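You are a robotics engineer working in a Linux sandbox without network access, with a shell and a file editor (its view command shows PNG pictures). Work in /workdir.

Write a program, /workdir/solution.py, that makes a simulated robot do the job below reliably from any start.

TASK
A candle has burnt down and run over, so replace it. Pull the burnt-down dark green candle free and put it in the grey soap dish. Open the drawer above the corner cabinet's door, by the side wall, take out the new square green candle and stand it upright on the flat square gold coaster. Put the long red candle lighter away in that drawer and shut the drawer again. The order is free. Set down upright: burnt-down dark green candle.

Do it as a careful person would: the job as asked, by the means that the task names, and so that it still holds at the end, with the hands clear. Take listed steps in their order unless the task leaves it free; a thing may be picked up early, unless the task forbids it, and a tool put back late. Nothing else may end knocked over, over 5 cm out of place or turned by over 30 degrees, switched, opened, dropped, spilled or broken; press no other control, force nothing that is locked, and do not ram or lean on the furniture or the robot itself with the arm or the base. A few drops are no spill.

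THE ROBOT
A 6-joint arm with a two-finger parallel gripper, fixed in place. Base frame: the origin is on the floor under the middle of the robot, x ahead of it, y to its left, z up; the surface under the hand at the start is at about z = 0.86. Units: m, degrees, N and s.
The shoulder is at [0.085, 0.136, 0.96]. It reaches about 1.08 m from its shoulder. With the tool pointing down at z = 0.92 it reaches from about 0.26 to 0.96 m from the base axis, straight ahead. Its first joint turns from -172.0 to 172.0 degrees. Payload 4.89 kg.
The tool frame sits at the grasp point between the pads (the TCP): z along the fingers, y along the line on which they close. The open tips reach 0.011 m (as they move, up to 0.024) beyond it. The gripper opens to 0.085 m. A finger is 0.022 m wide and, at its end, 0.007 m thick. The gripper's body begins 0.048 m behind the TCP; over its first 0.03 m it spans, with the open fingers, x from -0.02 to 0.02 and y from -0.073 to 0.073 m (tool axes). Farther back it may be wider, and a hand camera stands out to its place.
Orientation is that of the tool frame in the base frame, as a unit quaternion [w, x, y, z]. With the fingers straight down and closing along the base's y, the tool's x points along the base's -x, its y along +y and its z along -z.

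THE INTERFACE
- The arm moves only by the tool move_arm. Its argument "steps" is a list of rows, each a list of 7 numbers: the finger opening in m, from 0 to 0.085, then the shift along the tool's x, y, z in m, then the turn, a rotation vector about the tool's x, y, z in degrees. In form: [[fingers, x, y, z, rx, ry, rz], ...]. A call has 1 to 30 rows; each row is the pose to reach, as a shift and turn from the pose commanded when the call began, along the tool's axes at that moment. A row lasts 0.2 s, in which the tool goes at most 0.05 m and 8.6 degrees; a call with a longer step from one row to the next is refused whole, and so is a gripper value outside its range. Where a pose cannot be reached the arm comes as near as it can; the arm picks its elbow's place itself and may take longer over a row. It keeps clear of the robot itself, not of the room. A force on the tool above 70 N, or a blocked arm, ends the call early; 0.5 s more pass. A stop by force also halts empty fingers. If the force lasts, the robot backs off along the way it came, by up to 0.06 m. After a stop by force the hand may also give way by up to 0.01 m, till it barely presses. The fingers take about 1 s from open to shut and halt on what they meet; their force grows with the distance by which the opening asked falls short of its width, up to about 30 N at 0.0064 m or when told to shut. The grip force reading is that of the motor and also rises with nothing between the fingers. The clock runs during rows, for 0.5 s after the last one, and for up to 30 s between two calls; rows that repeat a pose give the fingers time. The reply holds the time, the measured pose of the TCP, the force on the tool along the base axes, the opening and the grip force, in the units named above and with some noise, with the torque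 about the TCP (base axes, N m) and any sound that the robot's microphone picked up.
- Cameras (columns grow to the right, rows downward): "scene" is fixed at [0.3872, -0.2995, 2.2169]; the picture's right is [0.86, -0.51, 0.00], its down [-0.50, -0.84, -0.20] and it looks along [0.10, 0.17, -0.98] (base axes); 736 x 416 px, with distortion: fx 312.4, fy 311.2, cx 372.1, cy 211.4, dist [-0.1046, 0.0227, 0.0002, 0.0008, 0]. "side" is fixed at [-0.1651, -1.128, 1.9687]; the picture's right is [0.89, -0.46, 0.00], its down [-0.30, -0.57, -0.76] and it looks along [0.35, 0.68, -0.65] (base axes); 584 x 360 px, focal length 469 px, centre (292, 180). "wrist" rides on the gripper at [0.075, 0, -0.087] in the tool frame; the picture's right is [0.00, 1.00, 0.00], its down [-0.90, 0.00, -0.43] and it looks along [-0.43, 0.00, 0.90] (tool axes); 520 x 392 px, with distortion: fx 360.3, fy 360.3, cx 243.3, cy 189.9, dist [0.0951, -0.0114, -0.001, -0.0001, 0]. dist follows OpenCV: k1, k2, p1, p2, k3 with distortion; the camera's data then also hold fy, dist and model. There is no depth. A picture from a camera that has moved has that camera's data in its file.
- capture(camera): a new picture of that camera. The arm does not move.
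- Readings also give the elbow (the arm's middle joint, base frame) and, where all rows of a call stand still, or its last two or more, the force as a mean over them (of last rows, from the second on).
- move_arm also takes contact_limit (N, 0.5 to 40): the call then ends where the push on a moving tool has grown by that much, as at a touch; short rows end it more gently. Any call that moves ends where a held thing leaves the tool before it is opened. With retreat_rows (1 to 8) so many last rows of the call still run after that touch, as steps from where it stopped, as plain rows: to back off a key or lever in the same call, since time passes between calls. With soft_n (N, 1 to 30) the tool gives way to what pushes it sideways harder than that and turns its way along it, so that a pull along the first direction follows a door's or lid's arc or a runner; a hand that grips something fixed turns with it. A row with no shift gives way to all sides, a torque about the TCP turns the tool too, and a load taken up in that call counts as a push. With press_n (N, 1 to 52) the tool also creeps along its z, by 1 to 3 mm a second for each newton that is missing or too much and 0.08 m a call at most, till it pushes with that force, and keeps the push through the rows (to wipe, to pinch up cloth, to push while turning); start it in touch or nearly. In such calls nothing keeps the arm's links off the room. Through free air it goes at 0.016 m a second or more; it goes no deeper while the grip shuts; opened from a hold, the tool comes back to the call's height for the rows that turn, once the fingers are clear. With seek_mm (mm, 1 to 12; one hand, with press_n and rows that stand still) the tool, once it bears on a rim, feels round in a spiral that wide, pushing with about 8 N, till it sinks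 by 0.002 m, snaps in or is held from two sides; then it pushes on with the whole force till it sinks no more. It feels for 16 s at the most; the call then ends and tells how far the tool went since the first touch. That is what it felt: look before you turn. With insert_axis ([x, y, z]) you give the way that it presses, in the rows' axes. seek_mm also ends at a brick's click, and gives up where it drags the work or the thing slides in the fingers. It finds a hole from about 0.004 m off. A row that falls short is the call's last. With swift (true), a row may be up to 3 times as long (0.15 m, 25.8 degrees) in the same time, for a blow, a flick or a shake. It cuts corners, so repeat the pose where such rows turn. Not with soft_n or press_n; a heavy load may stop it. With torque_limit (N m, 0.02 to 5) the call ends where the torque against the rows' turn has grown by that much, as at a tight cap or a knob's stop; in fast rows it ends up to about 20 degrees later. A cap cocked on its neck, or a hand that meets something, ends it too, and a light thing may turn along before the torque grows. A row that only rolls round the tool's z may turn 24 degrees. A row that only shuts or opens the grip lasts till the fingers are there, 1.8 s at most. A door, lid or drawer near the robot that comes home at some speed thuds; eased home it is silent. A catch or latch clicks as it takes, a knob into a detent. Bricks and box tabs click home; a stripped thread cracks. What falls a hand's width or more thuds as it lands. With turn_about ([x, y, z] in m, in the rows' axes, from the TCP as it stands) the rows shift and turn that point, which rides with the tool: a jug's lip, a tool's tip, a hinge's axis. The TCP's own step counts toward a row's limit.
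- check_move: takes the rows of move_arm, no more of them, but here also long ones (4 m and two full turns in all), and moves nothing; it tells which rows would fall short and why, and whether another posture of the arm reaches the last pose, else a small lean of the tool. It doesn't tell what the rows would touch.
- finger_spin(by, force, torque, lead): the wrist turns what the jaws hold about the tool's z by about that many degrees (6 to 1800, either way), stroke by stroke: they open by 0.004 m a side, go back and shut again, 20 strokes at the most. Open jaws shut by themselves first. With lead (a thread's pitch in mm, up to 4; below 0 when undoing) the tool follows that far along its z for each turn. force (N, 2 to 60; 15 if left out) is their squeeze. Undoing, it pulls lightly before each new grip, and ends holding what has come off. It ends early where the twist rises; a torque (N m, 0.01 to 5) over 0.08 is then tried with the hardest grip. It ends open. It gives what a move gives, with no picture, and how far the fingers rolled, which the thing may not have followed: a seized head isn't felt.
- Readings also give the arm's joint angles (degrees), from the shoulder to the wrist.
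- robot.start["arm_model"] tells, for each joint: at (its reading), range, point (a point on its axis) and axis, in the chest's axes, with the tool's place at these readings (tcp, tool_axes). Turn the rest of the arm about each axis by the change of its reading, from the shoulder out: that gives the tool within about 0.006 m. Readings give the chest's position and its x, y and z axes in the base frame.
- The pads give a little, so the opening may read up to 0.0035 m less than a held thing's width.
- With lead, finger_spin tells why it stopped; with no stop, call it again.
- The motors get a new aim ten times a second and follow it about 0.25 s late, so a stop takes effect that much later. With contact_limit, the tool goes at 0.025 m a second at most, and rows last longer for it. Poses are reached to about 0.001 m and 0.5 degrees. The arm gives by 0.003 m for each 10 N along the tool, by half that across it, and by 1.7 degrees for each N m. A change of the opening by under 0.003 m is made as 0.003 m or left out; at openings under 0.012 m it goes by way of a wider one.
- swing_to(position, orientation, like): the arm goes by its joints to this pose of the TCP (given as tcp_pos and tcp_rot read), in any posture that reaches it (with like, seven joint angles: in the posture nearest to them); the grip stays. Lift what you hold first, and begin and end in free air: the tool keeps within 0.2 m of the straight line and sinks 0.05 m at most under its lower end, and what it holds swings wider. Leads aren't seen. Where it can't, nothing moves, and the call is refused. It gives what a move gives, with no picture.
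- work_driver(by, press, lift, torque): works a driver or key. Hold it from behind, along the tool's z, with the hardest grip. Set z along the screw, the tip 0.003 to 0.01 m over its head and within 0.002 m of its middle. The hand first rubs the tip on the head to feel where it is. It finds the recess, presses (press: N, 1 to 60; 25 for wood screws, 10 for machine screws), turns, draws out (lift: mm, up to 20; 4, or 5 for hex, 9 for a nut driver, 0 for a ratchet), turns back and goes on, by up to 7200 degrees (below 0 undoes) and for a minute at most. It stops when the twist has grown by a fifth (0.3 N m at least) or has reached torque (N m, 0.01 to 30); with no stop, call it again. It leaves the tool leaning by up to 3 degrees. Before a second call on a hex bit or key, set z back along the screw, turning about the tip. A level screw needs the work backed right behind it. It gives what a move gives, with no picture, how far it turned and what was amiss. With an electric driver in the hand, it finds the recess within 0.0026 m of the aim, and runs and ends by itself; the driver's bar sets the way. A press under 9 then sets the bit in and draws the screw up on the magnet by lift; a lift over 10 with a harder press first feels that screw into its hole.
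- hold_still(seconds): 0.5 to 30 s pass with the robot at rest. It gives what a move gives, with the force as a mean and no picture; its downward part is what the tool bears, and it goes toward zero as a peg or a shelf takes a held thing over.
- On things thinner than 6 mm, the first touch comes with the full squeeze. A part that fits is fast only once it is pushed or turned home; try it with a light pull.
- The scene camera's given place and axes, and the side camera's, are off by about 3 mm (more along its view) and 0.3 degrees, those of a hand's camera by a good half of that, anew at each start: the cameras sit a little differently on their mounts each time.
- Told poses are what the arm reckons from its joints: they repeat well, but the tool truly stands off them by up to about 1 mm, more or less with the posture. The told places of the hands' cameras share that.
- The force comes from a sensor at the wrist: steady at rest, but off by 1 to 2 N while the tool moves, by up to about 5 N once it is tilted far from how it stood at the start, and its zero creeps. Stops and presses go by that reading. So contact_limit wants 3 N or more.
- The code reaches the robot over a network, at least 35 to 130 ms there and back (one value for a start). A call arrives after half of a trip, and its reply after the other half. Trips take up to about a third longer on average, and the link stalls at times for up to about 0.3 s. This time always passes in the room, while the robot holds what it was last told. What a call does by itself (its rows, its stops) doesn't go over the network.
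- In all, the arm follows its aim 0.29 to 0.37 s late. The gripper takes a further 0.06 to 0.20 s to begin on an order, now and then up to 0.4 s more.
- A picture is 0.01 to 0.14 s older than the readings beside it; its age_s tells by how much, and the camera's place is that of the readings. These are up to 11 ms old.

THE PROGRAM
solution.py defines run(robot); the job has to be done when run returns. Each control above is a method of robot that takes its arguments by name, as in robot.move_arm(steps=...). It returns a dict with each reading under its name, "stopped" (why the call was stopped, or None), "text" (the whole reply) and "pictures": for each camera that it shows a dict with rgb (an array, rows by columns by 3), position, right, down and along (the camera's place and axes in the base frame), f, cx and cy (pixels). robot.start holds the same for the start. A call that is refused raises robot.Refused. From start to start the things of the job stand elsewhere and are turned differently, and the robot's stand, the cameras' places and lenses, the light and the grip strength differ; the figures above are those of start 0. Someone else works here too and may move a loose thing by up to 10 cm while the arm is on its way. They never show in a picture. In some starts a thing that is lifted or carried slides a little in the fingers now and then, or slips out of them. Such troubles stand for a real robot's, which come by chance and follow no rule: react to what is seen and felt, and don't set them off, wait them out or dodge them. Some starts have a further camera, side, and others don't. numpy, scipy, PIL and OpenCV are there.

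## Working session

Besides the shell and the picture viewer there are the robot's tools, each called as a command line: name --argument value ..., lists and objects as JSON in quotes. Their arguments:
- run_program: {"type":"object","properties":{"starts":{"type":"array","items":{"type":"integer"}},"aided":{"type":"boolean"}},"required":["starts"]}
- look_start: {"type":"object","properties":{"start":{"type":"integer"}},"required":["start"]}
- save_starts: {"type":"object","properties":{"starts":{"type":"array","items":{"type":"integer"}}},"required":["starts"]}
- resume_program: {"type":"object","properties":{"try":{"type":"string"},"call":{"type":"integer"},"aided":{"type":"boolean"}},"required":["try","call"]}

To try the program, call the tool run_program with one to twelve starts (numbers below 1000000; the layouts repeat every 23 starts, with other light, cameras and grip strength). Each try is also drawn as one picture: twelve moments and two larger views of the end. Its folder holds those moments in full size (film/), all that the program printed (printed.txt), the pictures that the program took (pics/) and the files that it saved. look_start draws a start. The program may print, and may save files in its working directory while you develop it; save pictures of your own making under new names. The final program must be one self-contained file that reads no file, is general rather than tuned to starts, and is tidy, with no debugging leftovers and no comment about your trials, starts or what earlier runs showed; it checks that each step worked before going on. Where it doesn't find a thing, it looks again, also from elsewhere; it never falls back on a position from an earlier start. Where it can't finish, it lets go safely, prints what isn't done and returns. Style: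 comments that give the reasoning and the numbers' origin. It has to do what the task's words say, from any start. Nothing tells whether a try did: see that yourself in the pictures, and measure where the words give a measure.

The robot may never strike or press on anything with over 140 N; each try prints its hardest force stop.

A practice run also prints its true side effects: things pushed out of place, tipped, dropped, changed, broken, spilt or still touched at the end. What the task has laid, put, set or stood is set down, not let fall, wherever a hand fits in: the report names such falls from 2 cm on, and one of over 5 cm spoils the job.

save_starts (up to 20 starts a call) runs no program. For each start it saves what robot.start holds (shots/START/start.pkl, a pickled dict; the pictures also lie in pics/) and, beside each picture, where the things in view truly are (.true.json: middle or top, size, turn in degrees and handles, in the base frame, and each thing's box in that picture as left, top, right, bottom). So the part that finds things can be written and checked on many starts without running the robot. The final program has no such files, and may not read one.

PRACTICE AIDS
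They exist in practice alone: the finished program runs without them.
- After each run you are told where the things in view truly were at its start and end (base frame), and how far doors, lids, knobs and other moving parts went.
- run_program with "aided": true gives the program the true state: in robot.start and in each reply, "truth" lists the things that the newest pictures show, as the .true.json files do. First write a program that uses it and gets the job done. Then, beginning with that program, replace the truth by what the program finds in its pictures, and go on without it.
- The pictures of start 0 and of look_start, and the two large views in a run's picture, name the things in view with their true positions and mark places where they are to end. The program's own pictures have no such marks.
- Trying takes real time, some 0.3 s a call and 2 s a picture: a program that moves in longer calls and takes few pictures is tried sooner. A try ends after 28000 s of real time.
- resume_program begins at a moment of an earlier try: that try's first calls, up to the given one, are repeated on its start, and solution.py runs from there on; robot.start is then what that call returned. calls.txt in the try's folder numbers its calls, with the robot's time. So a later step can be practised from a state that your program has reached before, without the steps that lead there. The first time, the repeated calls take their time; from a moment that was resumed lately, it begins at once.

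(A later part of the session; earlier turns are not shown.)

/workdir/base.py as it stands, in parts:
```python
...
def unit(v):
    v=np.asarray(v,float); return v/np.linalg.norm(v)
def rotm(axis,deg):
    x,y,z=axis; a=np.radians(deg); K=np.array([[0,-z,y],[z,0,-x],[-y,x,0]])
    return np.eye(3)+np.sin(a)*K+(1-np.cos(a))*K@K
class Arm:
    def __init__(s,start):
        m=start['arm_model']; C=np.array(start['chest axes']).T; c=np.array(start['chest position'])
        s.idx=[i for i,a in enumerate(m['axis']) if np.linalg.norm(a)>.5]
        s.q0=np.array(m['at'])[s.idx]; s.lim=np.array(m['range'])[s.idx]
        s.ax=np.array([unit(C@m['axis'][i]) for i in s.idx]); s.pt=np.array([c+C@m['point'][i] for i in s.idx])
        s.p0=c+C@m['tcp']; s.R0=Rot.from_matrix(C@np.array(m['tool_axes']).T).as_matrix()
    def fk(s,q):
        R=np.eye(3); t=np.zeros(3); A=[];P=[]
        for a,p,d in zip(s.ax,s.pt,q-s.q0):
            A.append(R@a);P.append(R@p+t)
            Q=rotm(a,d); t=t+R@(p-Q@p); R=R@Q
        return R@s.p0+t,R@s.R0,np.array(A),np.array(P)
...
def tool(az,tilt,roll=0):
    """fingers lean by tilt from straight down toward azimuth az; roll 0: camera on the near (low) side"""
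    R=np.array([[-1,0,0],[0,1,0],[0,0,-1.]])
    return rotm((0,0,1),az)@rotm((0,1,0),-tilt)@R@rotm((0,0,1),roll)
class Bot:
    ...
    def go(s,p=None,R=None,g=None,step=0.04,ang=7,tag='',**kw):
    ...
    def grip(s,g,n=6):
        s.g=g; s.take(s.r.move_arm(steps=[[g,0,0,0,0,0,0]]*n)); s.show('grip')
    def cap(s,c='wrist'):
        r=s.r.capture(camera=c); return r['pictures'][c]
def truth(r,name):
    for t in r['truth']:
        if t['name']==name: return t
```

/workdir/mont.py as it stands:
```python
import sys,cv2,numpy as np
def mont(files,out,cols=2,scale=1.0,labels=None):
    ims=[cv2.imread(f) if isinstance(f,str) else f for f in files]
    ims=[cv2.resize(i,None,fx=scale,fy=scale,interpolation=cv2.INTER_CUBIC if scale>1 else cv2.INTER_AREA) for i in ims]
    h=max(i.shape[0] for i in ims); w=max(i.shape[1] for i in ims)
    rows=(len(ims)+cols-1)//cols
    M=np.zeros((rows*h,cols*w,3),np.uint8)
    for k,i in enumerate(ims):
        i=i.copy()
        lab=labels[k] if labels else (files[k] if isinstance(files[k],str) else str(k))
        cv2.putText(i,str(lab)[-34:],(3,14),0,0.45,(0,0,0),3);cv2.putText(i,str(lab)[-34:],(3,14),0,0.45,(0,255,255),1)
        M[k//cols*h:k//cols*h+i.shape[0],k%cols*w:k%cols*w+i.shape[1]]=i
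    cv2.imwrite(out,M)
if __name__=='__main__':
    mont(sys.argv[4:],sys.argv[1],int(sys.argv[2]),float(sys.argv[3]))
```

View /workdir/v/a.png

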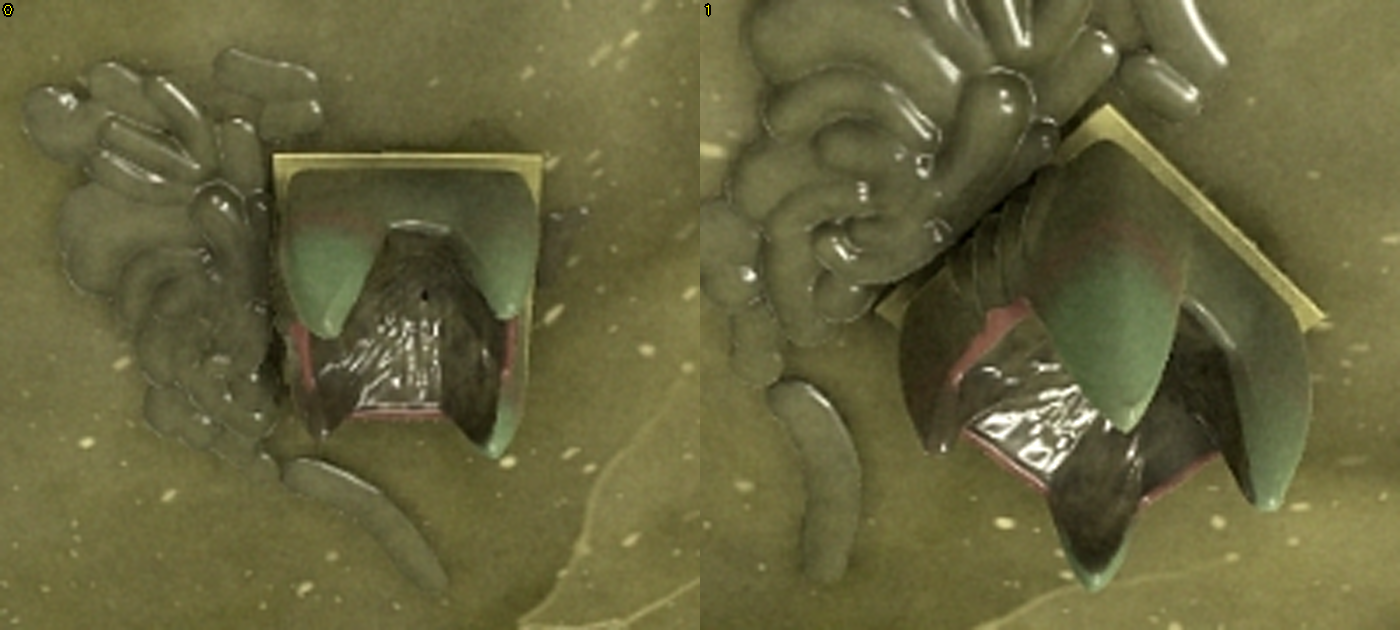

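```bash
cd /workdir; cat > cam.py <<'E'
def project(pic,P):
    d=np.asarray(P,float)-pic['position']
    z=d@pic['along']; zz=np.where(z>1e-3,z,np.nan); x=d@pic['right']/zz; y=d@pic['down']/zz
    k1,k2,p1,p2,k3=pic.get('dist',np.zeros(5)); r2=x*x+y*y
    g=1+r2*(k1+r2*(k2+r2*k3))
    g=np.where(r2<3.0,g,np.nan)
    return np.stack([pic['f']*(x*g+2*p1*x*y+p2*(r2+2*x*x))+pic['cx'],pic.get('fy',pic['f'])*(y*g+p1*(r2+2*y*y)+2*p2*x*y)+pic['cy']],-1)
def rays(pic,uv):
    uv=np.asarray(uv,float); K=np.array([[pic['f'],0,pic['cx']],[0,pic.get('fy',pic['f']),pic['cy']],[0,0,1]])
    n=cv2.undistortPointsIter(uv.reshape(-1,1,2),K,np.array(pic.get('dist',np.zeros(5)),float),None,None,(3,30,1e-9)).reshape(uv.shape)
    return n[...,:1]*pic['right']+n[...,1:]*pic['down']+pic['along']
def onz(pic,uv,z):
    d=rays(pic,uv); return pic['position']+d*((z-pic['position'][2])/d[...,2:])
def ortho(pic,o,a,b,ra,rb,res):
    A,B=np.meshgrid(np.arange(*ra,res),np.arange(*rb,res))
    uv=np.nan_to_num(project(pic,np.asarray(o)+A[...,None]*a+B[...,None]*b),nan=-9).astype(np.float32)
    return cv2.remap(pic['rgb'],uv[...,0],uv[...,1],cv2.INTER_LINEAR)
E
cat > ut.py <<'E'
import json,glob,pickle
exec(open('/workdir/base.py').read()); exec(open('/workdir/cam.py').read())
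from mont import mont
def load(f):
    p=json.load(open(f.replace('.png','.json')))
    p={k:(np.array(v,float) if isinstance(v,list) else v) for k,v in p.items()}
    p['rgb']=cv2.imread(f)[...,::-1].copy(); return p
def tri(obs):
    A=np.zeros((3,3));b=np.zeros(3)
    for p,uv in obs:
        d=unit(rays(p,uv)); M=np.eye(3)-np.outer(d,d); A+=M; b+=M@p['position']
    return np.linalg.solve(A,b)
E
python3 - <<'E'
from ut import *
a=load('runs/003_start0/pics/018_wrist.png');b=load('runs/003_start0/pics/020_wrist.png')
h=np.array([0.596,-0.189,0.756]); u=np.array([1,-1,0])/2**.5; v=np.array([1,1,0])/2**.5; Z=np.array([0,0,1.])
M=np.array([u,v,Z])
print(project(a,h),project(b,h))
for n,pa,pb in [('postL',(170,266),(142,271)),('postR',(311,266),(332,273))]:
    print(n,M@(tri([(a,pa),(b,pb)])-h))
for y in (293,300,305,310,315,320): print(y,M@(onz(a,(240,y),0.86)-h),M@(onz(a,(240,y),0.83)-h))
ims=[ortho(p,h+v*d,u,-Z,(-0.3,0.3),(-0.13,0.1),0.001)[...,::-1] for d in (0.0,0.03,0.04) for p in (a,b)]
mont(ims,'v/a.png',2,1.2)
E
```

```text
[239.9258 235.3248] [237.3621 246.7016]
postL [ 0.0791  0.0392 -0.0001]
postR [-0.0791  0.0403  0.0005]
293 [-0.0008 -0.0119  0.104 ] [-0.0004  0.0142  0.074 ]
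300 [-0.0007 -0.0048  0.104 ] [-0.0003  0.0222  0.074 ]
305 [-0.0007  0.0004  0.104 ] [-0.0003  0.0281  0.074 ]
310 [-0.0006  0.0056  0.104 ] [-0.0002  0.034   0.074 ]
315 [-0.0006  0.0109  0.104 ] [-0.0001  0.04    0.074 ]
320 [-0.0005  0.0162  0.104 ] [-0.0001  0.046   0.074 ]
```

View /workdir/v/a.png

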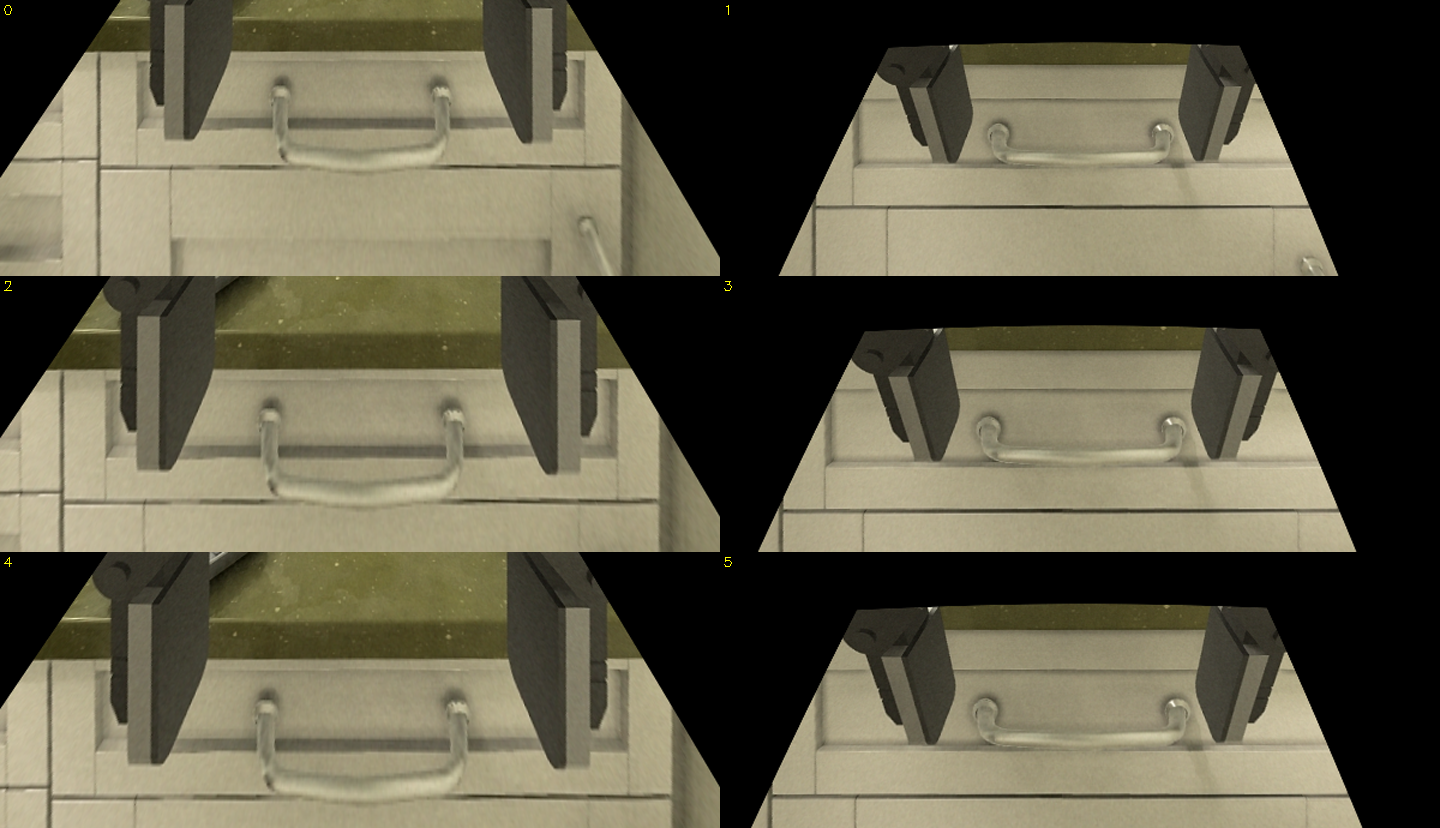

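```bash
cd /workdir; cat base.py > solution.py; cat >> solution.py <<'E'
def room(robot):
    d=truth(robot.start,'corner cabinet drawer')
    v=-unit(d['axis']); u=np.array([v[1],-v[0],0]); return np.array(d['handles'][0]),u,v,np.degrees(np.arctan2(v[1],v[0]))
def run(robot):
    b=Bot(robot); Z=np.array([0,0,1.])
    h,u,v,az=room(robot)
    R=tool(az,55,90)@rotm((0,1,0),-20)
    print(R[:,2]@u,R[:,2]@v,R[:,2]@Z)
    b.go(h-0.15*v+0.35*Z-0.05*u,tool(az-80,0))
    b.go(h-0.12*R[:,2],R,g=0.045); b.cap()
    b.go(h-0.0*R[:,2],R,step=0.02,contact_limit=10); b.cap()
    b.grip(0.0)
    for k in range(1,8):
        b.go(h-0.05*k*v,R,step=0.02,tag='pull')
    b.grip(0.045)
    b.go(b.p-0.08*R[:,2])
    b.go(h-0.35*v+0.3*Z,tool(az-90,0),g=0.085); b.cap('scene'); b.cap()
    b.go(h-0.15*v+0.3*Z-0.08*u,tool(az-90,0)); r=robot.capture(camera='wrist')
    for t in r['truth']: print(t)
    b.go(h-0.2*v+0.3*Z,tool(az,0)); r=robot.capture(camera='wrist')
    for t in r['truth']: print(t)
E
```

```text
(no output)
```

run_program --starts '[0,3]' --aided true

```text
start 0: the program ran to its end; ended at 36 s after 22 calls; force stops 0; side effects: none; picture: runs/004_start0/film.png
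truly, at the start (base frame, m): burnt-down candle middle [0.938, 0.271, 0.894], turned -81.0 degrees; soap dish middle [0.537, -0.031, 0.872], turned 8.0 degrees; corner cabinet drawer middle [0.817, 0.032, 0.737], slid to 0.0 (shut 0.0, open 0.615); candle coaster middle [0.938, 0.273, 0.861], turned -81.0 degrees; candle lighter middle [0.327, 0.41, 0.87], turned 67.0 degrees; small dish middle [0.707, 0.149, 0.875], turned -45.0 degrees; plastic scraper middle [0.586, 0.254, 0.867], turned -41.0 degrees; bath oil cap middle [0.799, 0.247, 0.975], turned -80.0 degrees; soap pump middle [0.755, 0.301, 1.003], slid to -0.0 (shut 0.0, open 0.009); bath oil bottle middle [0.799, 0.247, 0.919], turned -80.0 degrees; mouthwash cap middle [0.732, 0.35, 0.97], turned -85.0 degrees; hand soap bottle middle [0.757, 0.301, 0.924], turned -72.0 degrees; hair dryer middle [0.923, 0.019, 0.883], turned -45.0 degrees; mouthwash bottle middle [0.732, 0.35, 0.918], turned -85.0 degrees
truly, at the end (base frame, m): burnt-down candle middle [0.938, 0.271, 0.894], turned -81.0 degrees; soap dish middle [0.537, -0.031, 0.872], turned 8.0 degrees; corner cabinet drawer middle [0.569, -0.215, 0.737], slid to 0.3498 (shut 0.0, open 0.615); new square candle middle [0.524, -0.391, 0.754], turned 107.0 degrees; candle lighter middle [0.327, 0.41, 0.87], turned 67.0 degrees; corner cabinet drawer inside top [0.62, -0.165, 0.72], turned -45.0 degrees; vanity light switch middle [0.661, -0.519, 1.175], turned to 25.0 degrees (shut -25.0, open 25.0); tealight middle [0.45, -0.278, 0.728], turned -45.0 degrees; tealight middle [0.489, -0.239, 0.728], turned -45.0 degrees; tealight middle [0.411, -0.239, 0.728], turned -45.0 degrees; tealight middle [0.45, -0.2, 0.728], turned -45.0 degrees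; tealight middle [0.372, -0.201, 0.728], turned -45.0 degrees; tealight middle [0.411, -0.162, 0.728], turned -45.0 degrees
truly, parts that move: corner cabinet drawer slides from 0 (shut) to 615 (open) mm: 0 at the start, 0 to 349.8 on the way, 349.8 at the end; soap pump slides from 0 (shut) to 9 (open) mm: -0 at the start, -0 to -0 on the way, -0 at the end; vanity light switch turns from -25 (shut) to 25 (open) degrees: 25 at the start, 25 to 25 on the way, 25 at the end; corner cabinet door turns from 0 (shut) to 108 (open) degrees: 0 at the start, 0 to 0 on the way, 0 at the end
ght', 'centre': [0.411, -0.162, 0.728], 'size': [0.038, 0.038, 0.017], 'yaw': -45.0, 'tilt': 0, 'foot_top_z': [0.719, 0.736]}
{'name': 'vanity light switch', 'centre': [0.661, -0.519, 1.175], 'handles': [[0.659, -0.517, 1.176]], 'moves': 'turns', 'axis': [0.71, 0.71, 0.0], 'pivot': [0.668, -0.527, 1.17], 'now': 25.0, 'shut_open': [-25.0, 25.0]}
 t 35.7 p [ 0.4544 -0.3306  1.0559] q [ -55.2    2.2  100.5  102.3   89.8 -100.3] F [0.1, 0.1, -0.6] M [-0.01, 0.01, -0.02] w 0.0849 gf 0.1 stop None ["joints allow a turn about the tool's z of: [270.0, -70.0]"]
{'name': 'burnt-down candle', 'centre': [0.938, 0.271, 0.894], 'size': [0.063, 0.06, 0.064], 'yaw': -81.0, 'tilt': 0, 'foot_top_z': [0.862, 0.926]}
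{'name': 'soap dish', 'centre': [0.537, -0.031, 0.872], 'size': [0.125, 0.09, 0.024], 'yaw': 8.0, 'tilt': 0, 'foot_top_z': [0.86, 0.884]}
{'name': 'corner cabinet drawer', 'centre': [0.569, -0.215, 0.737], 'handles': [[0.349, -0.436, 0.756]], 'moves': 'slides', 'axis': [-0.71, -0.71, 0.0], 'now': 0.3498, 'shut_open': [0.0, 0.615]}
{'name': 'new square candle', 'centre': [0.524, -0.391, 0.754], 'size': [0.057, 0.057, 0.07], 'yaw': 107.0, 'tilt': 0, 'foot_top_z': [0.719, 0.789]}
{'name': 'candle lighter', 'centre': [0.327, 0.41, 0.87], 'size': [0.223, 0.028, 0.02], 'yaw': 67.0, 'tilt': 0, 'foot_top_z': [0.86, 0.88]}
{'name': 'corner cabinet drawer inside', 'top': [0.62, -0.165, 0.72], 'size': [0.431, 0.626], 'yaw': -45.0}
{'name': 'vanity light switch', 'centre': [0.661, -0.519, 1.175], 'handles': [[0.659, -0.517, 1.176]], 'moves': 'turns', 'axis': [0.71, 0.71, 0.0], 'pivot': [0.668, -0.527, 1.17], 'now': 25.0, 'shut_open': [-25.0, 25.0]}
{'name': 'tealight', 'centre': [0.45, -0.278, 0.728], 'size': [0.038, 0.038, 0.017], 'yaw': -45.0, 'tilt': 0, 'foot_top_z': [0.719, 0.736]}
{'name': 'tealight', 'centre': [0.489, -0.239, 0.728], 'size': [0.038, 0.038, 0.017], 'yaw': -45.0, 'tilt': 0, 'foot_top_z': [0.719, 0.736]}
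{'name': 'tealight', 'centre': [0.411, -0.239, 0.728], 'size': [0.038, 0.038, 0.017], 'yaw': -45.0, 'tilt': 0, 'foot_top_z': [0.719, 0.736]}
{'name': 'tealight', 'centre': [0.45, -0.2, 0.728], 'size': [0.038, 0.038, 0.017], 'yaw': -45.0, 'tilt': 0, 'foot_top_z': [0.719, 0.736]}
{'name': 'tealight', 'centre': [0.372, -0.201, 0.728], 'size': [0.038, 0.038, 0.017], 'yaw': -45.0, 'tilt': 0, 'foot_top_z': [0.719, 0.736]}
{'name': 'tealight', 'centre': [0.411, -0.162, 0.728], 'size': [0.038, 0.038, 0.017], 'yaw': -45.0, 'tilt': 0, 'foot_top_z': [0.719, 0.736]}

start 3: the program ran to its end; ended at 36 s after 22 calls; force stops 0; side effects: none; picture: runs/004_start3/film.png
truly, at the start (base frame, m): burnt-down candle middle [1.009, 0.412, 0.894], turned -81.0 degrees; soap dish middle [0.578, 0.303, 0.872], turned -87.0 degrees; corner cabinet drawer middle [0.887, 0.173, 0.737], slid to 0.0 (shut 0.0, open 0.615); candle coaster middle [1.008, 0.414, 0.861], turned -81.0 degrees; candle lighter middle [0.282, 0.52, 0.87], turned -157.0 degrees; vanity light switch middle [0.732, -0.378, 1.175], turned to 25.0 degrees (shut -25.0, open 25.0)
truly, at the end (base frame, m): burnt-down candle middle [1.009, 0.412, 0.894], turned -81.0 degrees; soap dish middle [0.578, 0.303, 0.872], turned -87.0 degrees; corner cabinet drawer middle [0.641, -0.073, 0.737], slid to 0.3487 (shut 0.0, open 0.615); new square candle middle [0.676, -0.253, 0.754], turned -119.0 degrees; candle coaster middle [1.008, 0.414, 0.861], turned -81.0 degrees; candle lighter middle [0.282, 0.52, 0.87], turned -157.0 degrees; corner cabinet drawer inside top [0.691, -0.023, 0.72], turned -45.0 degrees; vanity light switch middle [0.732, -0.378, 1.175], turned to 25.0 degrees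 (shut -25.0, open 25.0); tealight middle [0.521, -0.136, 0.728], turned -45.0 degrees; tealight middle [0.56, -0.097, 0.728], turned -45.0 degrees; tealight middle [0.482, -0.097, 0.728], turned -45.0 degrees; tealight middle [0.521, -0.058, 0.728], turned -45.0 degrees; tealight middle [0.444, -0.058, 0.728], turned -45.0 degrees; tealight middle [0.482, -0.02, 0.728], turned -45.0 degrees
truly, parts that move: corner cabinet drawer slides from 0 (shut) to 615 (open) mm: 0 at the start, 0 to 348.7 on the way, 348.7 at the end; vanity light switch turns from -25 (shut) to 25 (open) degrees: 25 at the start, 25 to 25 on the way, 25 at the end; corner cabinet door turns from 0 (shut) to 108 (open) degrees: 0 at the start, 0 to 0 on the way, 0 at the end
ght switch', 'centre': [0.732, -0.378, 1.175], 'handles': [[0.729, -0.376, 1.176]], 'moves': 'turns', 'axis': [0.71, 0.71, 0.0], 'pivot': [0.739, -0.385, 1.17], 'now': 25.0, 'shut_open': [-25.0, 25.0]}
 t 35.9 p [ 0.5263 -0.1889  1.0563] q [-37.9   0.1 102.7 103.1  89.3 -83. ] F [-0.6, 0.1, -0.3] M [-0.01, -0.06, 0.0] w 0.0848 gf 0.2 stop None ["joints allow a turn about the tool's z of: [250.0, -90.0]"]
{'name': 'burnt-down candle', 'centre': [1.009, 0.412, 0.894], 'size': [0.063, 0.06, 0.064], 'yaw': -81.0, 'tilt': 0, 'foot_top_z': [0.862, 0.926]}
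{'name': 'soap dish', 'centre': [0.578, 0.303, 0.872], 'size': [0.125, 0.09, 0.024], 'yaw': -87.0, 'tilt': 0, 'foot_top_z': [0.86, 0.884]}
{'name': 'corner cabinet drawer', 'centre': [0.641, -0.073, 0.737], 'handles': [[0.42, -0.294, 0.756]], 'moves': 'slides', 'axis': [-0.71, -0.71, 0.0], 'now': 0.3487, 'shut_open': [0.0, 0.615]}
{'name': 'new square candle', 'centre': [0.676, -0.253, 0.754], 'size': [0.057, 0.057, 0.07], 'yaw': -119.0, 'tilt': 0, 'foot_top_z': [0.719, 0.789]}
{'name': 'candle coaster', 'centre': [1.008, 0.414, 0.861], 'size': [0.064, 0.064, 0.002], 'yaw': -81.0, 'tilt': 0, 'foot_top_z': [0.86, 0.862]}
{'name': 'candle lighter', 'centre': [0.282, 0.52, 0.87], 'size': [0.223, 0.028, 0.02], 'yaw': -157.0, 'tilt': 0, 'foot_top_z': [0.86, 0.88]}
{'name': 'corner cabinet drawer inside', 'top': [0.691, -0.023, 0.72], 'size': [0.431, 0.626], 'yaw': -45.0}
{'name': 'vanity light switch', 'centre': [0.732, -0.378, 1.175], 'handles': [[0.729, -0.376, 1.176]], 'moves': 'turns', 'axis': [0.71, 0.71, 0.0], 'pivot': [0.739, -0.385, 1.17], 'now': 25.0, 'shut_open': [-25.0, 25.0]}
{'name': 'tealight', 'centre': [0.521, -0.136, 0.728], 'size': [0.038, 0.038, 0.017], 'yaw': -45.0, 'tilt': 0, 'foot_top_z': [0.719, 0.736]}
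{'name': 'tealight', 'centre': [0.56, -0.097, 0.728], 'size': [0.038, 0.038, 0.017], 'yaw': -45.0, 'tilt': 0, 'foot_top_z': [0.719, 0.736]}
{'name': 'tealight', 'centre': [0.482, -0.097, 0.728], 'size': [0.038, 0.038, 0.017], 'yaw': -45.0, 'tilt': 0, 'foot_top_z': [0.719, 0.736]}
{'name': 'tealight', 'centre': [0.521, -0.058, 0.728], 'size': [0.038, 0.038, 0.017], 'yaw': -45.0, 'tilt': 0, 'foot_top_z': [0.719, 0.736]}
{'name': 'tealight', 'centre': [0.444, -0.058, 0.728], 'size': [0.038, 0.038, 0.017], 'yaw': -45.0, 'tilt': 0, 'foot_top_z': [0.719, 0.736]}
{'name': 'tealight', 'centre': [0.482, -0.02, 0.728], 'size': [0.038, 0.038, 0.017], 'yaw': -45.0, 'tilt': 0, 'foot_top_z': [0.719, 0.736]}
```

```bash
cd /workdir; grep -v "^{" runs/004_start0/printed.txt | sed 's/"joints allow[^"]*"//' | cut -c1-200; python3 mont.py v/a.png 3 1.0 $(ls runs/004_start0/pics/*wrist.png | tail -n +3) $(ls runs/004_start3/pics/*wrist.png | tail -n 2)
```

```text
0.34202014332566877 0.7697511313200572 -0.5389855446957563
 t 2.6 p [ 0.4543 -0.2598  1.1057] q [-49.9  -5.2 100.4  95.3  89.9 -14.9] F [0.1, -0.1, 0.2] M [0.02, 0.03, 0.01] w 0.0852 gf 0.1 stop None []
 t 5.2 p [ 0.5008 -0.2248  0.8207] q [-70.   26.7 142.3 167.2  32.9 -15.6] F [1.9, 0.5, 1.1] M [-0.09, 0.34, 0.11] w 0.0453 gf 0.1 stop None []
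 t 10.8 p [ 0.5965 -0.1889  0.7564] q [-55.2  48.1 131.4 199.7  34.8  10.9] F [1.4, 1.0, 1.2] M [-0.15, 0.32, 0.05] w 0.0453 gf 0.1 stop None []
grip t 13.5 p [ 0.5962 -0.1892  0.7558] q [-55.2  48.2 131.4 199.7  34.8  11. ] F [0.0, -0.8, 1.3] M [-0.02, 0.46, 0.05] w 0.0111 gf 29.7 stop None ['mean force: [0.64, -0.22, 1.12]', ]
pull t 14.8 p [ 0.5621 -0.2231  0.7559] q [-61.7  45.3 133.4 189.5  33.2  -0.3] F [5.2, 6.0, 0.3] M [-0.03, 0.25, 0.07] w 0.0111 gf 29.7 stop None []
pull t 16.5 p [ 0.5257 -0.2595  0.7558] q [-68.5  41.9 134.2 176.7  32.6 -12.6] F [7.8, 2.4, 0.9] M [0.19, 0.45, 0.09] w 0.0111 gf 29.7 stop None []
pull t 17.8 p [ 0.4896 -0.2955  0.7558] q [-74.8  39.  133.3 163.2  33.  -24.3] F [8.0, 1.5, -3.4] M [0.1, 0.4, 0.02] w 0.0111 gf 29.5 stop None []
pull t 19.2 p [ 0.4552 -0.3301  0.756 ] q [-80.3  37.  131.3 151.7  34.4 -33.5] F [8.7, 1.0, -4.3] M [0.1, 0.37, 0.2] w 0.0111 gf 29.2 stop None []
pull t 20.6 p [ 0.4189 -0.366   0.7561] q [-85.5  36.  127.8 140.   36.2 -42.2] F [8.4, 2.1, -3.5] M [-0.03, 0.38, 0.2] w 0.0111 gf 29.4 stop None []
pull t 21.9 p [ 0.3846 -0.4006  0.7559] q [-90.   36.1 123.6 130.5  38.2 -48.8] F [8.8, 1.2, -3.6] M [0.0, 0.32, 0.09] w 0.0111 gf 29.5 stop None []
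pull t 23.3 p [ 0.3486 -0.4366  0.7561] q [-94.1  37.2 118.4 121.7  40.1 -54.8] F [9.6, 0.2, -7.6] M [0.06, 0.37, 0.05] w 0.0111 gf 29.5 stop None []
grip t 26.2 p [ 0.3486 -0.4366  0.7561] q [-94.1  37.3 118.4 121.8  40.1 -54.7] F [2.0, 1.2, 0.6] M [-0.13, 0.31, 0.04] w 0.0447 gf 0.1 stop None ['mean force: [2.08, 1.18, 0.34]', ]
 t 27.6 p [ 0.2836 -0.4618  0.8022] q [-100.9   31.6  114.6  106.9   44.3  -62.6] F [2.6, 1.2, 0.4] M [-0.12, 0.34, 0.06] w 0.0447 gf 0.0 stop None []
 t 30.2 p [ 0.3474 -0.4356  1.0565] q [-71.5   2.9  99.8 102.8  90.  -26.5] F [0.3, -0.4, -0.3] M [0.08, 0.03, -0.02] w 0.0849 gf 0.0 stop None []
 t 32.3 p [ 0.4333 -0.2384  1.0554] q [-50.2  -8.3 110.6 102.4  90.1  -5.2] F [-0.3, -0.1, -0.3] M [0.03, -0.04, 0.01] w 0.0849 gf 0.0 stop None []
 t 35.7 p [ 0.4544 -0.3306  1.0559] q [ -55.2    2.2  100.5  102.3   89.8 -100.3] F [0.1, 0.1, -0.6] M [-0.01, 0.01, -0.02] w 0.0849 gf 0.1 stop None []
```

View /workdir/v/a.png

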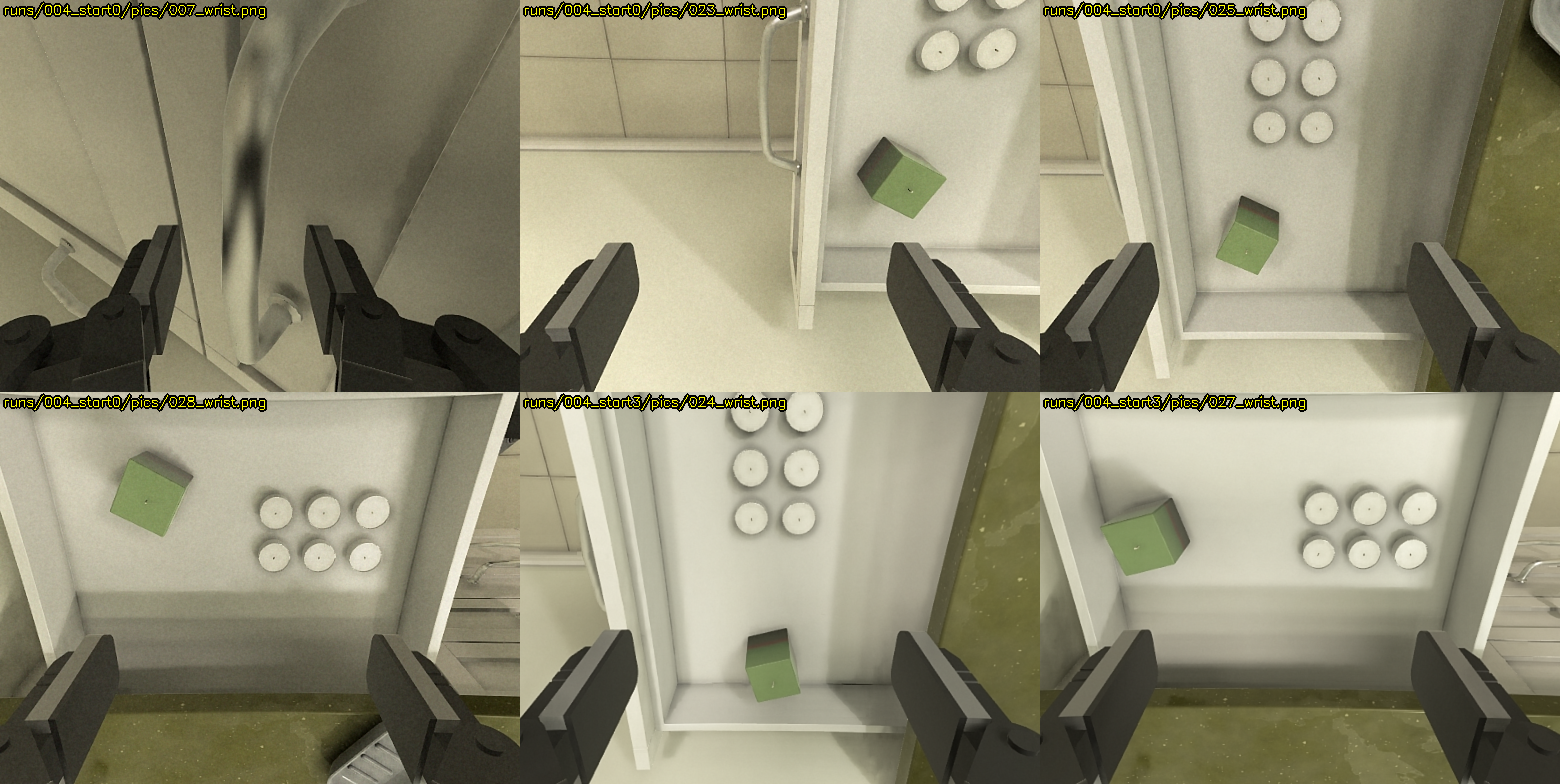

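```bash
cd /workdir; python3 - <<'E'
from ut import *
import re
s=pickle.load(open('shots/0/start.pkl','rb'));A=Arm(s)
for f in ('runs/003_start0/printed.txt','runs/004_start0/printed.txt'):
  for l in open(f):
    m=re.search(r' p \[(.*?)\] q \[(.*?)\]',l)
    if m:
        p=np.array(m[1].split(),float);q=np.array(m[2].split(),float)
        print(((A.fk(q)[0]-p)*1000).round(1),end=' ')
E
cat base.py > solution.py; cat >> solution.py <<'E'
def run(robot):
    b=Bot(robot); Z=np.array([0,0,1.])
    b.go([0.35,-0.3,1.2],tool(-40,0))
    b.go([0.15,-0.6,1.35],tool(-80,0)); b.cap('side')
    b.go(None,tool(-80,0,-70)); b.cap('side')
    b.go([0.35,-0.3,1.45],tool(-40,60,0))
    b.go([0.4,-0.3,1.65],tool(-40,90,0)); b.cap('scene')
    b.go(None,tool(-40,90,90)); b.cap('scene')
    b.grip(0.058); b.cap('scene')
    b.go(None,tool(-40,90,170))
    b.go(None,b.R@rotm((0,0,1),25))
    print(robot.check_move(steps=[[0.085,0,0,0,0,0,8]]))
E
```

```text
[-0.2  0.1 -0. ] [-0.5  1.   0.6] [-0.1  0.1  0.4] [-0.   0.2  0.7] [-0.2  0.2 -0.5] [-0.2  1.4 -0. ] [-0.2  0.7  0.3] [-0.4  0.5  0.6] [-0.4  0.6 -0.5] [0.4 0.5 0.1] [-0.2  0.8  0.3] [-0.3  0.7 -0.2] [-0.1  0.4  0.5] [0.  1.  0.3] [-0.1  0.9 -0.2] [-0.4  0.5  0.2] [-0.1  0.2  0.2] [-0.2  0.2  0.1] [0.2 0.3 0.2] [-0.4  0.2  0.5] [0.1 0.1 0.4] [ 0.1  0.2 -0.4] [ 0.4  0.2 -0. ] [-0.3  0.1  0.1] [-0.6 -0.  -0.1] [ 0.1 -0.3  0. ] 
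```

run_program --starts '[1]' --aided true

```text
start 1: the program ran to its end; ended at 16 s after 15 calls; force stops 0; side effects: none; picture: runs/005_start1/film.png
truly, at the start (base frame, m): burnt-down candle middle [1.009, 0.271, 0.894], turned -81.0 degrees; soap dish middle [0.696, 0.021, 0.872], turned 178.0 degrees; corner cabinet drawer middle [0.887, 0.032, 0.737], slid to 0.0 (shut 0.0, open 0.615); candle coaster middle [1.008, 0.273, 0.861], turned -81.0 degrees; candle lighter middle [0.455, 0.365, 0.87], turned 161.0 degrees
truly, at the end (base frame, m): burnt-down candle middle [1.009, 0.271, 0.894], turned -81.0 degrees; soap dish middle [0.696, 0.021, 0.872], turned 178.0 degrees; corner cabinet drawer middle [0.887, 0.032, 0.737], slid to 0.0 (shut 0.0, open 0.615); candle coaster middle [1.008, 0.273, 0.861], turned -81.0 degrees; candle lighter middle [0.455, 0.365, 0.87], turned 161.0 degrees
truly, parts that move: corner cabinet drawer slides from 0 (shut) to 615 (open) mm: 0 at the start, 0 to 0 on the way, 0 at the end; vanity light switch turns from -25 (shut) to 25 (open) degrees: 25 at the start, 25 to 25 on the way, 25 at the end
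s the arm can: row 3 (row 3: the arm would meet the robot's body; short by 0.036 m and 6.0 degrees)", "joints allow a turn about the tool's z of: [250.0, -90.0]"]
 t 9.7 p [ 0.192  -0.5388  1.3718] q [-95.4  11.3  43.9  59.7  78.6 -79.2] F [0.8, -0.3, 0.5] M [0.04, 0.12, 0.01] w 0.0853 gf 0.0 stop None ["out of reach, approached as far as the arm can: row 1 (row 1: the arm would meet the robot's body; short by 0.035 m and 7.0 degrees)", "joints allow a turn about the tool's z of: [250.0, -90.0]"]
 t 10.7 p [ 0.192  -0.5388  1.3718] q [-95.4  11.3  43.9  59.8  78.6 -79.2] F [0.7, -0.2, 0.5] M [0.03, 0.1, 0.01] w 0.0853 gf 0.1 stop None ["out of reach, approached as far as the arm can: row 1 (row 1: the arm would meet the robot's body; short by 0.0 m and 7.0 degrees)", "joints allow a turn about the tool's z of: [250.0, -90.0]"]
grip t 13.2 p [ 0.192  -0.5388  1.3718] q [-95.4  11.3  43.9  59.8  78.6 -79.2] F [0.8, 0.0, 0.5] M [0.01, 0.12, 0.0] w 0.0585 gf 0.2 stop None ['mean force: [0.82, -0.15, 0.57]', "joints allow a turn about the tool's z of: [250.0, -90.0]"]
 t 14.2 p [ 0.192  -0.5388  1.3718] q [-95.4  11.3  43.9  59.7  78.6 -79.2] F [0.9, -0.1, 0.7] M [0.02, 0.13, 0.0] w 0.0585 gf 0.0 stop None ["out of reach, approached as far as the arm can: row 1 (row 1: the arm would meet the robot's body; short by 0.0 m and 7.0 degrees)", "joints allow a turn about the tool's z of: [250.0, -90.0]"]
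 t 15.8 p [ 0.1918 -0.539   1.3715] q [-95.4  11.1  44.3  60.2  78.5 -54.1] F [0.6, -0.3, 0.8] M [0.05, 0.11, -0.01] w 0.0585 gf 0.2 stop None ["joints allow a turn about the tool's z of: [220.0, -120.0]"]
{'stopped': None, 'text': 'every row is in reach', 'every row is in reach': '', 'truth': [{'name': 'burnt-down candle', 'centre': [1.009, 0.271, 0.894], 'size': [0.063, 0.06, 0.064], 'yaw': -81.0, 'tilt': 0, 'foot_top_z': [0.862, 0.926]}, {'name': 'soap dish', 'centre': [0.696, 0.021, 0.872], 'size': [0.125, 0.09, 0.024], 'yaw': 178.0, 'tilt': 0, 'foot_top_z': [0.86, 0.884]}, {'name': 'corner cabinet drawer', 'centre': [0.887, 0.032, 0.737], 'handles': [[0.667, -0.189, 0.756]], 'moves': 'slides', 'axis': [-0.71, -0.71, 0.0], 'now': 0.0, 'shut_open': [0.0, 0.615]}, {'name': 'candle coaster', 'centre': [1.008, 0.273, 0.861], 'size': [0.064, 0.064, 0.002], 'yaw': -81.0, 'tilt': 0, 'foot_top_z': [0.86, 0.862]}, {'name': 'candle lighter', 'centre': [0.455, 0.365, 0.87], 'size': [0.223, 0.028, 0.02], 'yaw': 161.0, 'tilt': 0, 'foot_top_z': [0.86, 0.88]}], 'pictures': {}}
```

```bash
cd /workdir; head -5 runs/005_start1/printed.txt | cut -c1-330; ls runs/005_start1/pics runs/005_start1/film; python3 - <<'E'
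from ut import *
ims=[]
for f in sorted(glob.glob('runs/005_start1/pics/*side.png'))[1:]+sorted(glob.glob('runs/005_start1/pics/*scene.png'))[1:2]:
    ims.append(cv2.imread(f))
mont(ims,'v/a.png',2,1.2)
E
```

```text
 t 2.1 p [ 0.3493 -0.2998  1.1998] q [-64.8 -12.5  92.7  80.2  89.9 -24.7] F [0.2, 0.1, 0.2] M [-0.04, 0.02, 0.01] w 0.0853 gf 0.0 stop None ["joints allow a turn about the tool's z of: [200.0, -150.0]"]
 t 4.8 p [ 0.1507 -0.6001  1.3513] q [-94.1  26.8  22.9  50.   90.1 -14.3] F [0.2, 0.3, 0.4] M [-0.06, 0.04, 0.01] w 0.0853 gf 0.0 stop None ["joints allow a turn about the tool's z of: [190.0, -160.0]"]
 t 7.5 p [ 0.1509 -0.6001  1.3509] q [-94.2  26.9  22.8  49.8  89.9 -84.2] F [0.2, 0.3, -0.1] M [-0.05, 0.02, 0.01] w 0.0853 gf 0.1 stop None ["joints allow a turn about the tool's z of: [260.0, -90.0]"]
 t 8.9 p [ 0.1921 -0.5386  1.372 ] q [-95.4  11.3  43.9  59.8  78.6 -79.1] F [0.9, -0.2, 0.8] M [0.03, 0.15, -0.01] w 0.0853 gf 0.0 stop None ["out of reach, approached as far as the arm can: row 3 (row 3: the arm would meet the robot's body; short by 0.036 m and 6.0 degrees)", "joints allow a turn about the tool's z of: [250.0,
 t 9.7 p [ 0.192  -0.5388  1.3718] q [-95.4  11.3  43.9  59.7  78.6 -79.2] F [0.8, -0.3, 0.5] M [0.04, 0.12, 0.01] w 0.0853 gf 0.0 stop None ["out of reach, approached as far as the arm can: row 1 (row 1: the arm would meet the robot's body; short by 0.035 m and 7.0 degrees)", "joints allow a turn about the tool's z of: [250.0, 
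runs/005_start1/film:
00_0s.png
01_0s.png
02_8s.png
03_8s.png
04_10s.png
05_10s.png
06_11s.png
07_11s.png
08_13s.png
09_13s.png
10_16s.png
11_16s.png

runs/005_start1/pics:
000_scene.json
000_scene.png
000_side.json
000_side.png
000_wrist.json
000_wrist.png
003_side.json
003_side.png
006_side.json
006_side.png
009_scene.json
009_scene.png
011_scene.json
011_scene.png
013_scene.json
013_scene.png
```

View /workdir/v/a.png

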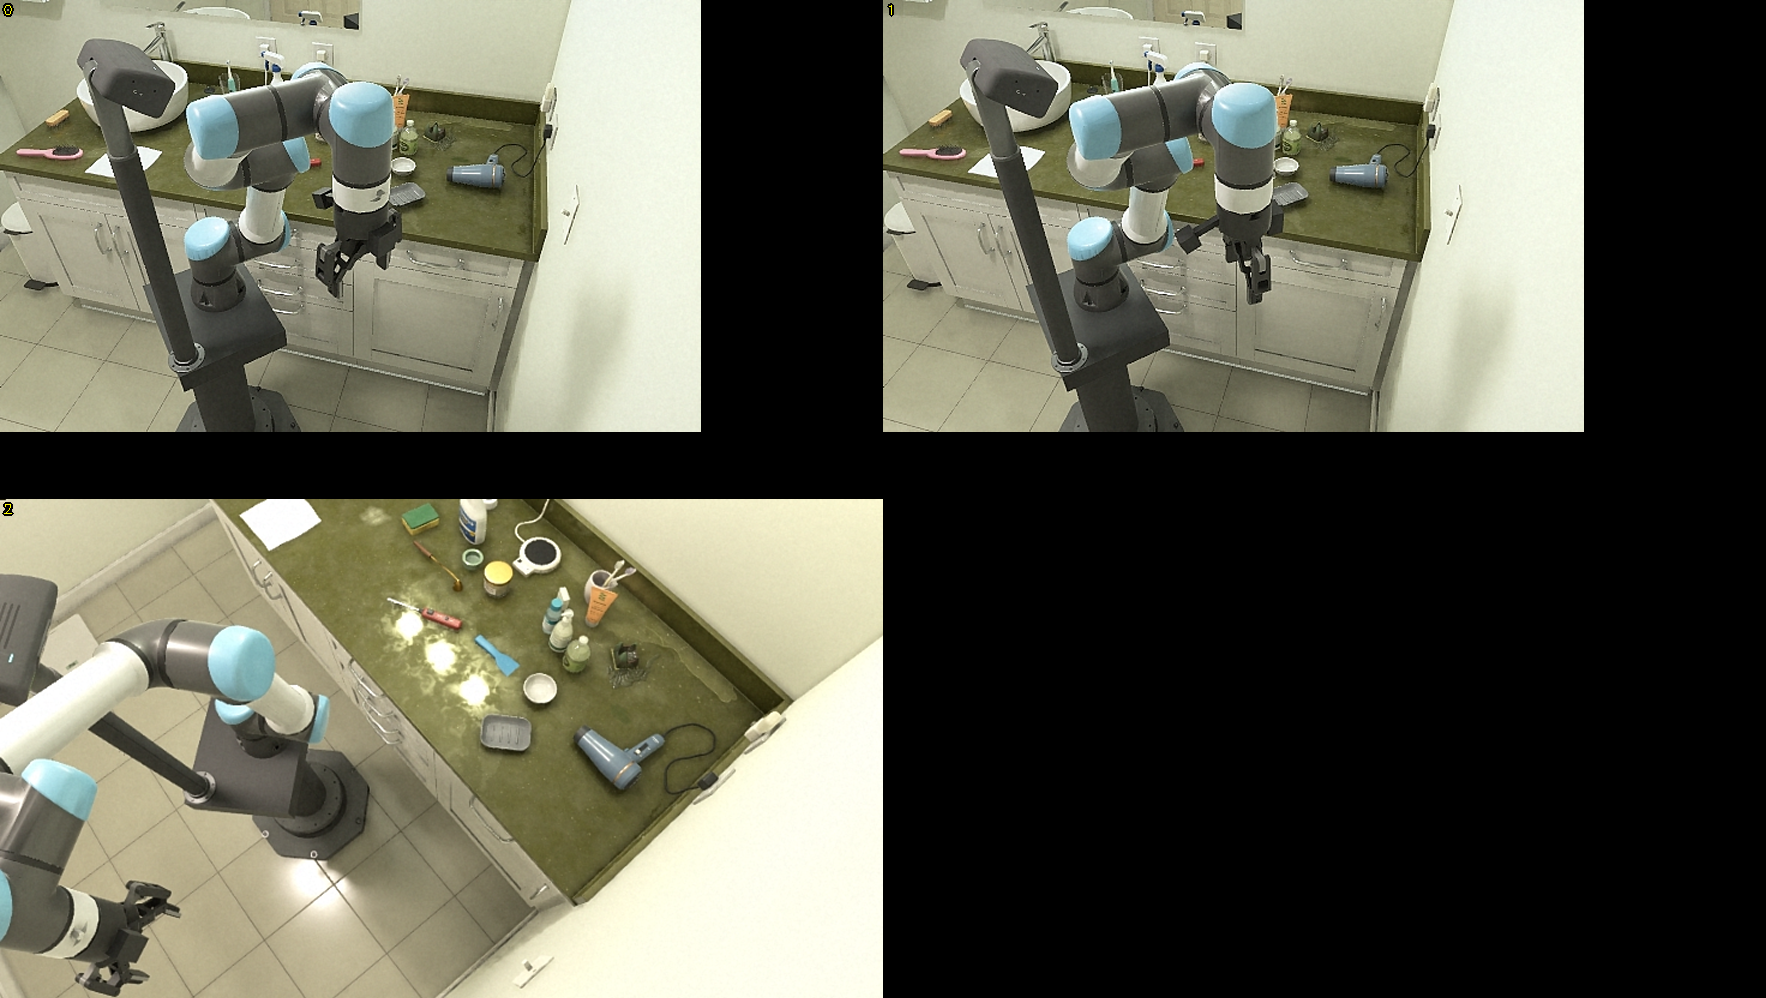

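```bash
cd /workdir; python3 - <<'E'
from ut import *
s=pickle.load(open('shots/1/start.pkl','rb'));A=Arm(s)
ims=[]
def view(f,q,p,ax):
    pic=load(f); _,R,_,_=A.fk(np.array(q)); print(R.T@unit(np.array(p)-pic['position']))
    im=ortho(pic,p,R[:,ax],R[:,2],(-0.12,0.12),(-0.32,0.04),0.0005)[...,::-1].copy()
    im=np.clip((im/255.)**0.6*255,0,255).astype(np.uint8)
    for k in range(-12,13,2): cv2.line(im,(240+k*20,0),(240+k*20,720),(0,0,255) if k==0 else (255,128,0),1)
    for k in range(-32,4,2): cv2.line(im,(0,640+k*20),(30,640+k*20),(0,0,255),1); cv2.putText(im,str(k),(32,644+k*20),0,0.4,(0,0,255))
    ims.append(im)
view('runs/005_start1/pics/006_side.png',[-94.2,26.9,22.8,49.8,89.9,-84.2],[0.1509,-0.6001,1.3509],0)
view('runs/005_start1/pics/003_side.png',[-94.1,26.8,22.9,50,90.1,-14.3],[0.1507,-0.6001,1.3513],1)
view('runs/005_start1/pics/009_scene.png',[-95.4,11.3,43.9,59.8,78.6,-79.1],[0.1921,-0.5386,1.372],1)
mont(ims,'v/a.png',3,1)
E
```

```text
[-0.2566  0.6468  0.7182]
[0.5205 0.4672 0.7147]
[ 0.6094 -0.1333  0.7816]
```

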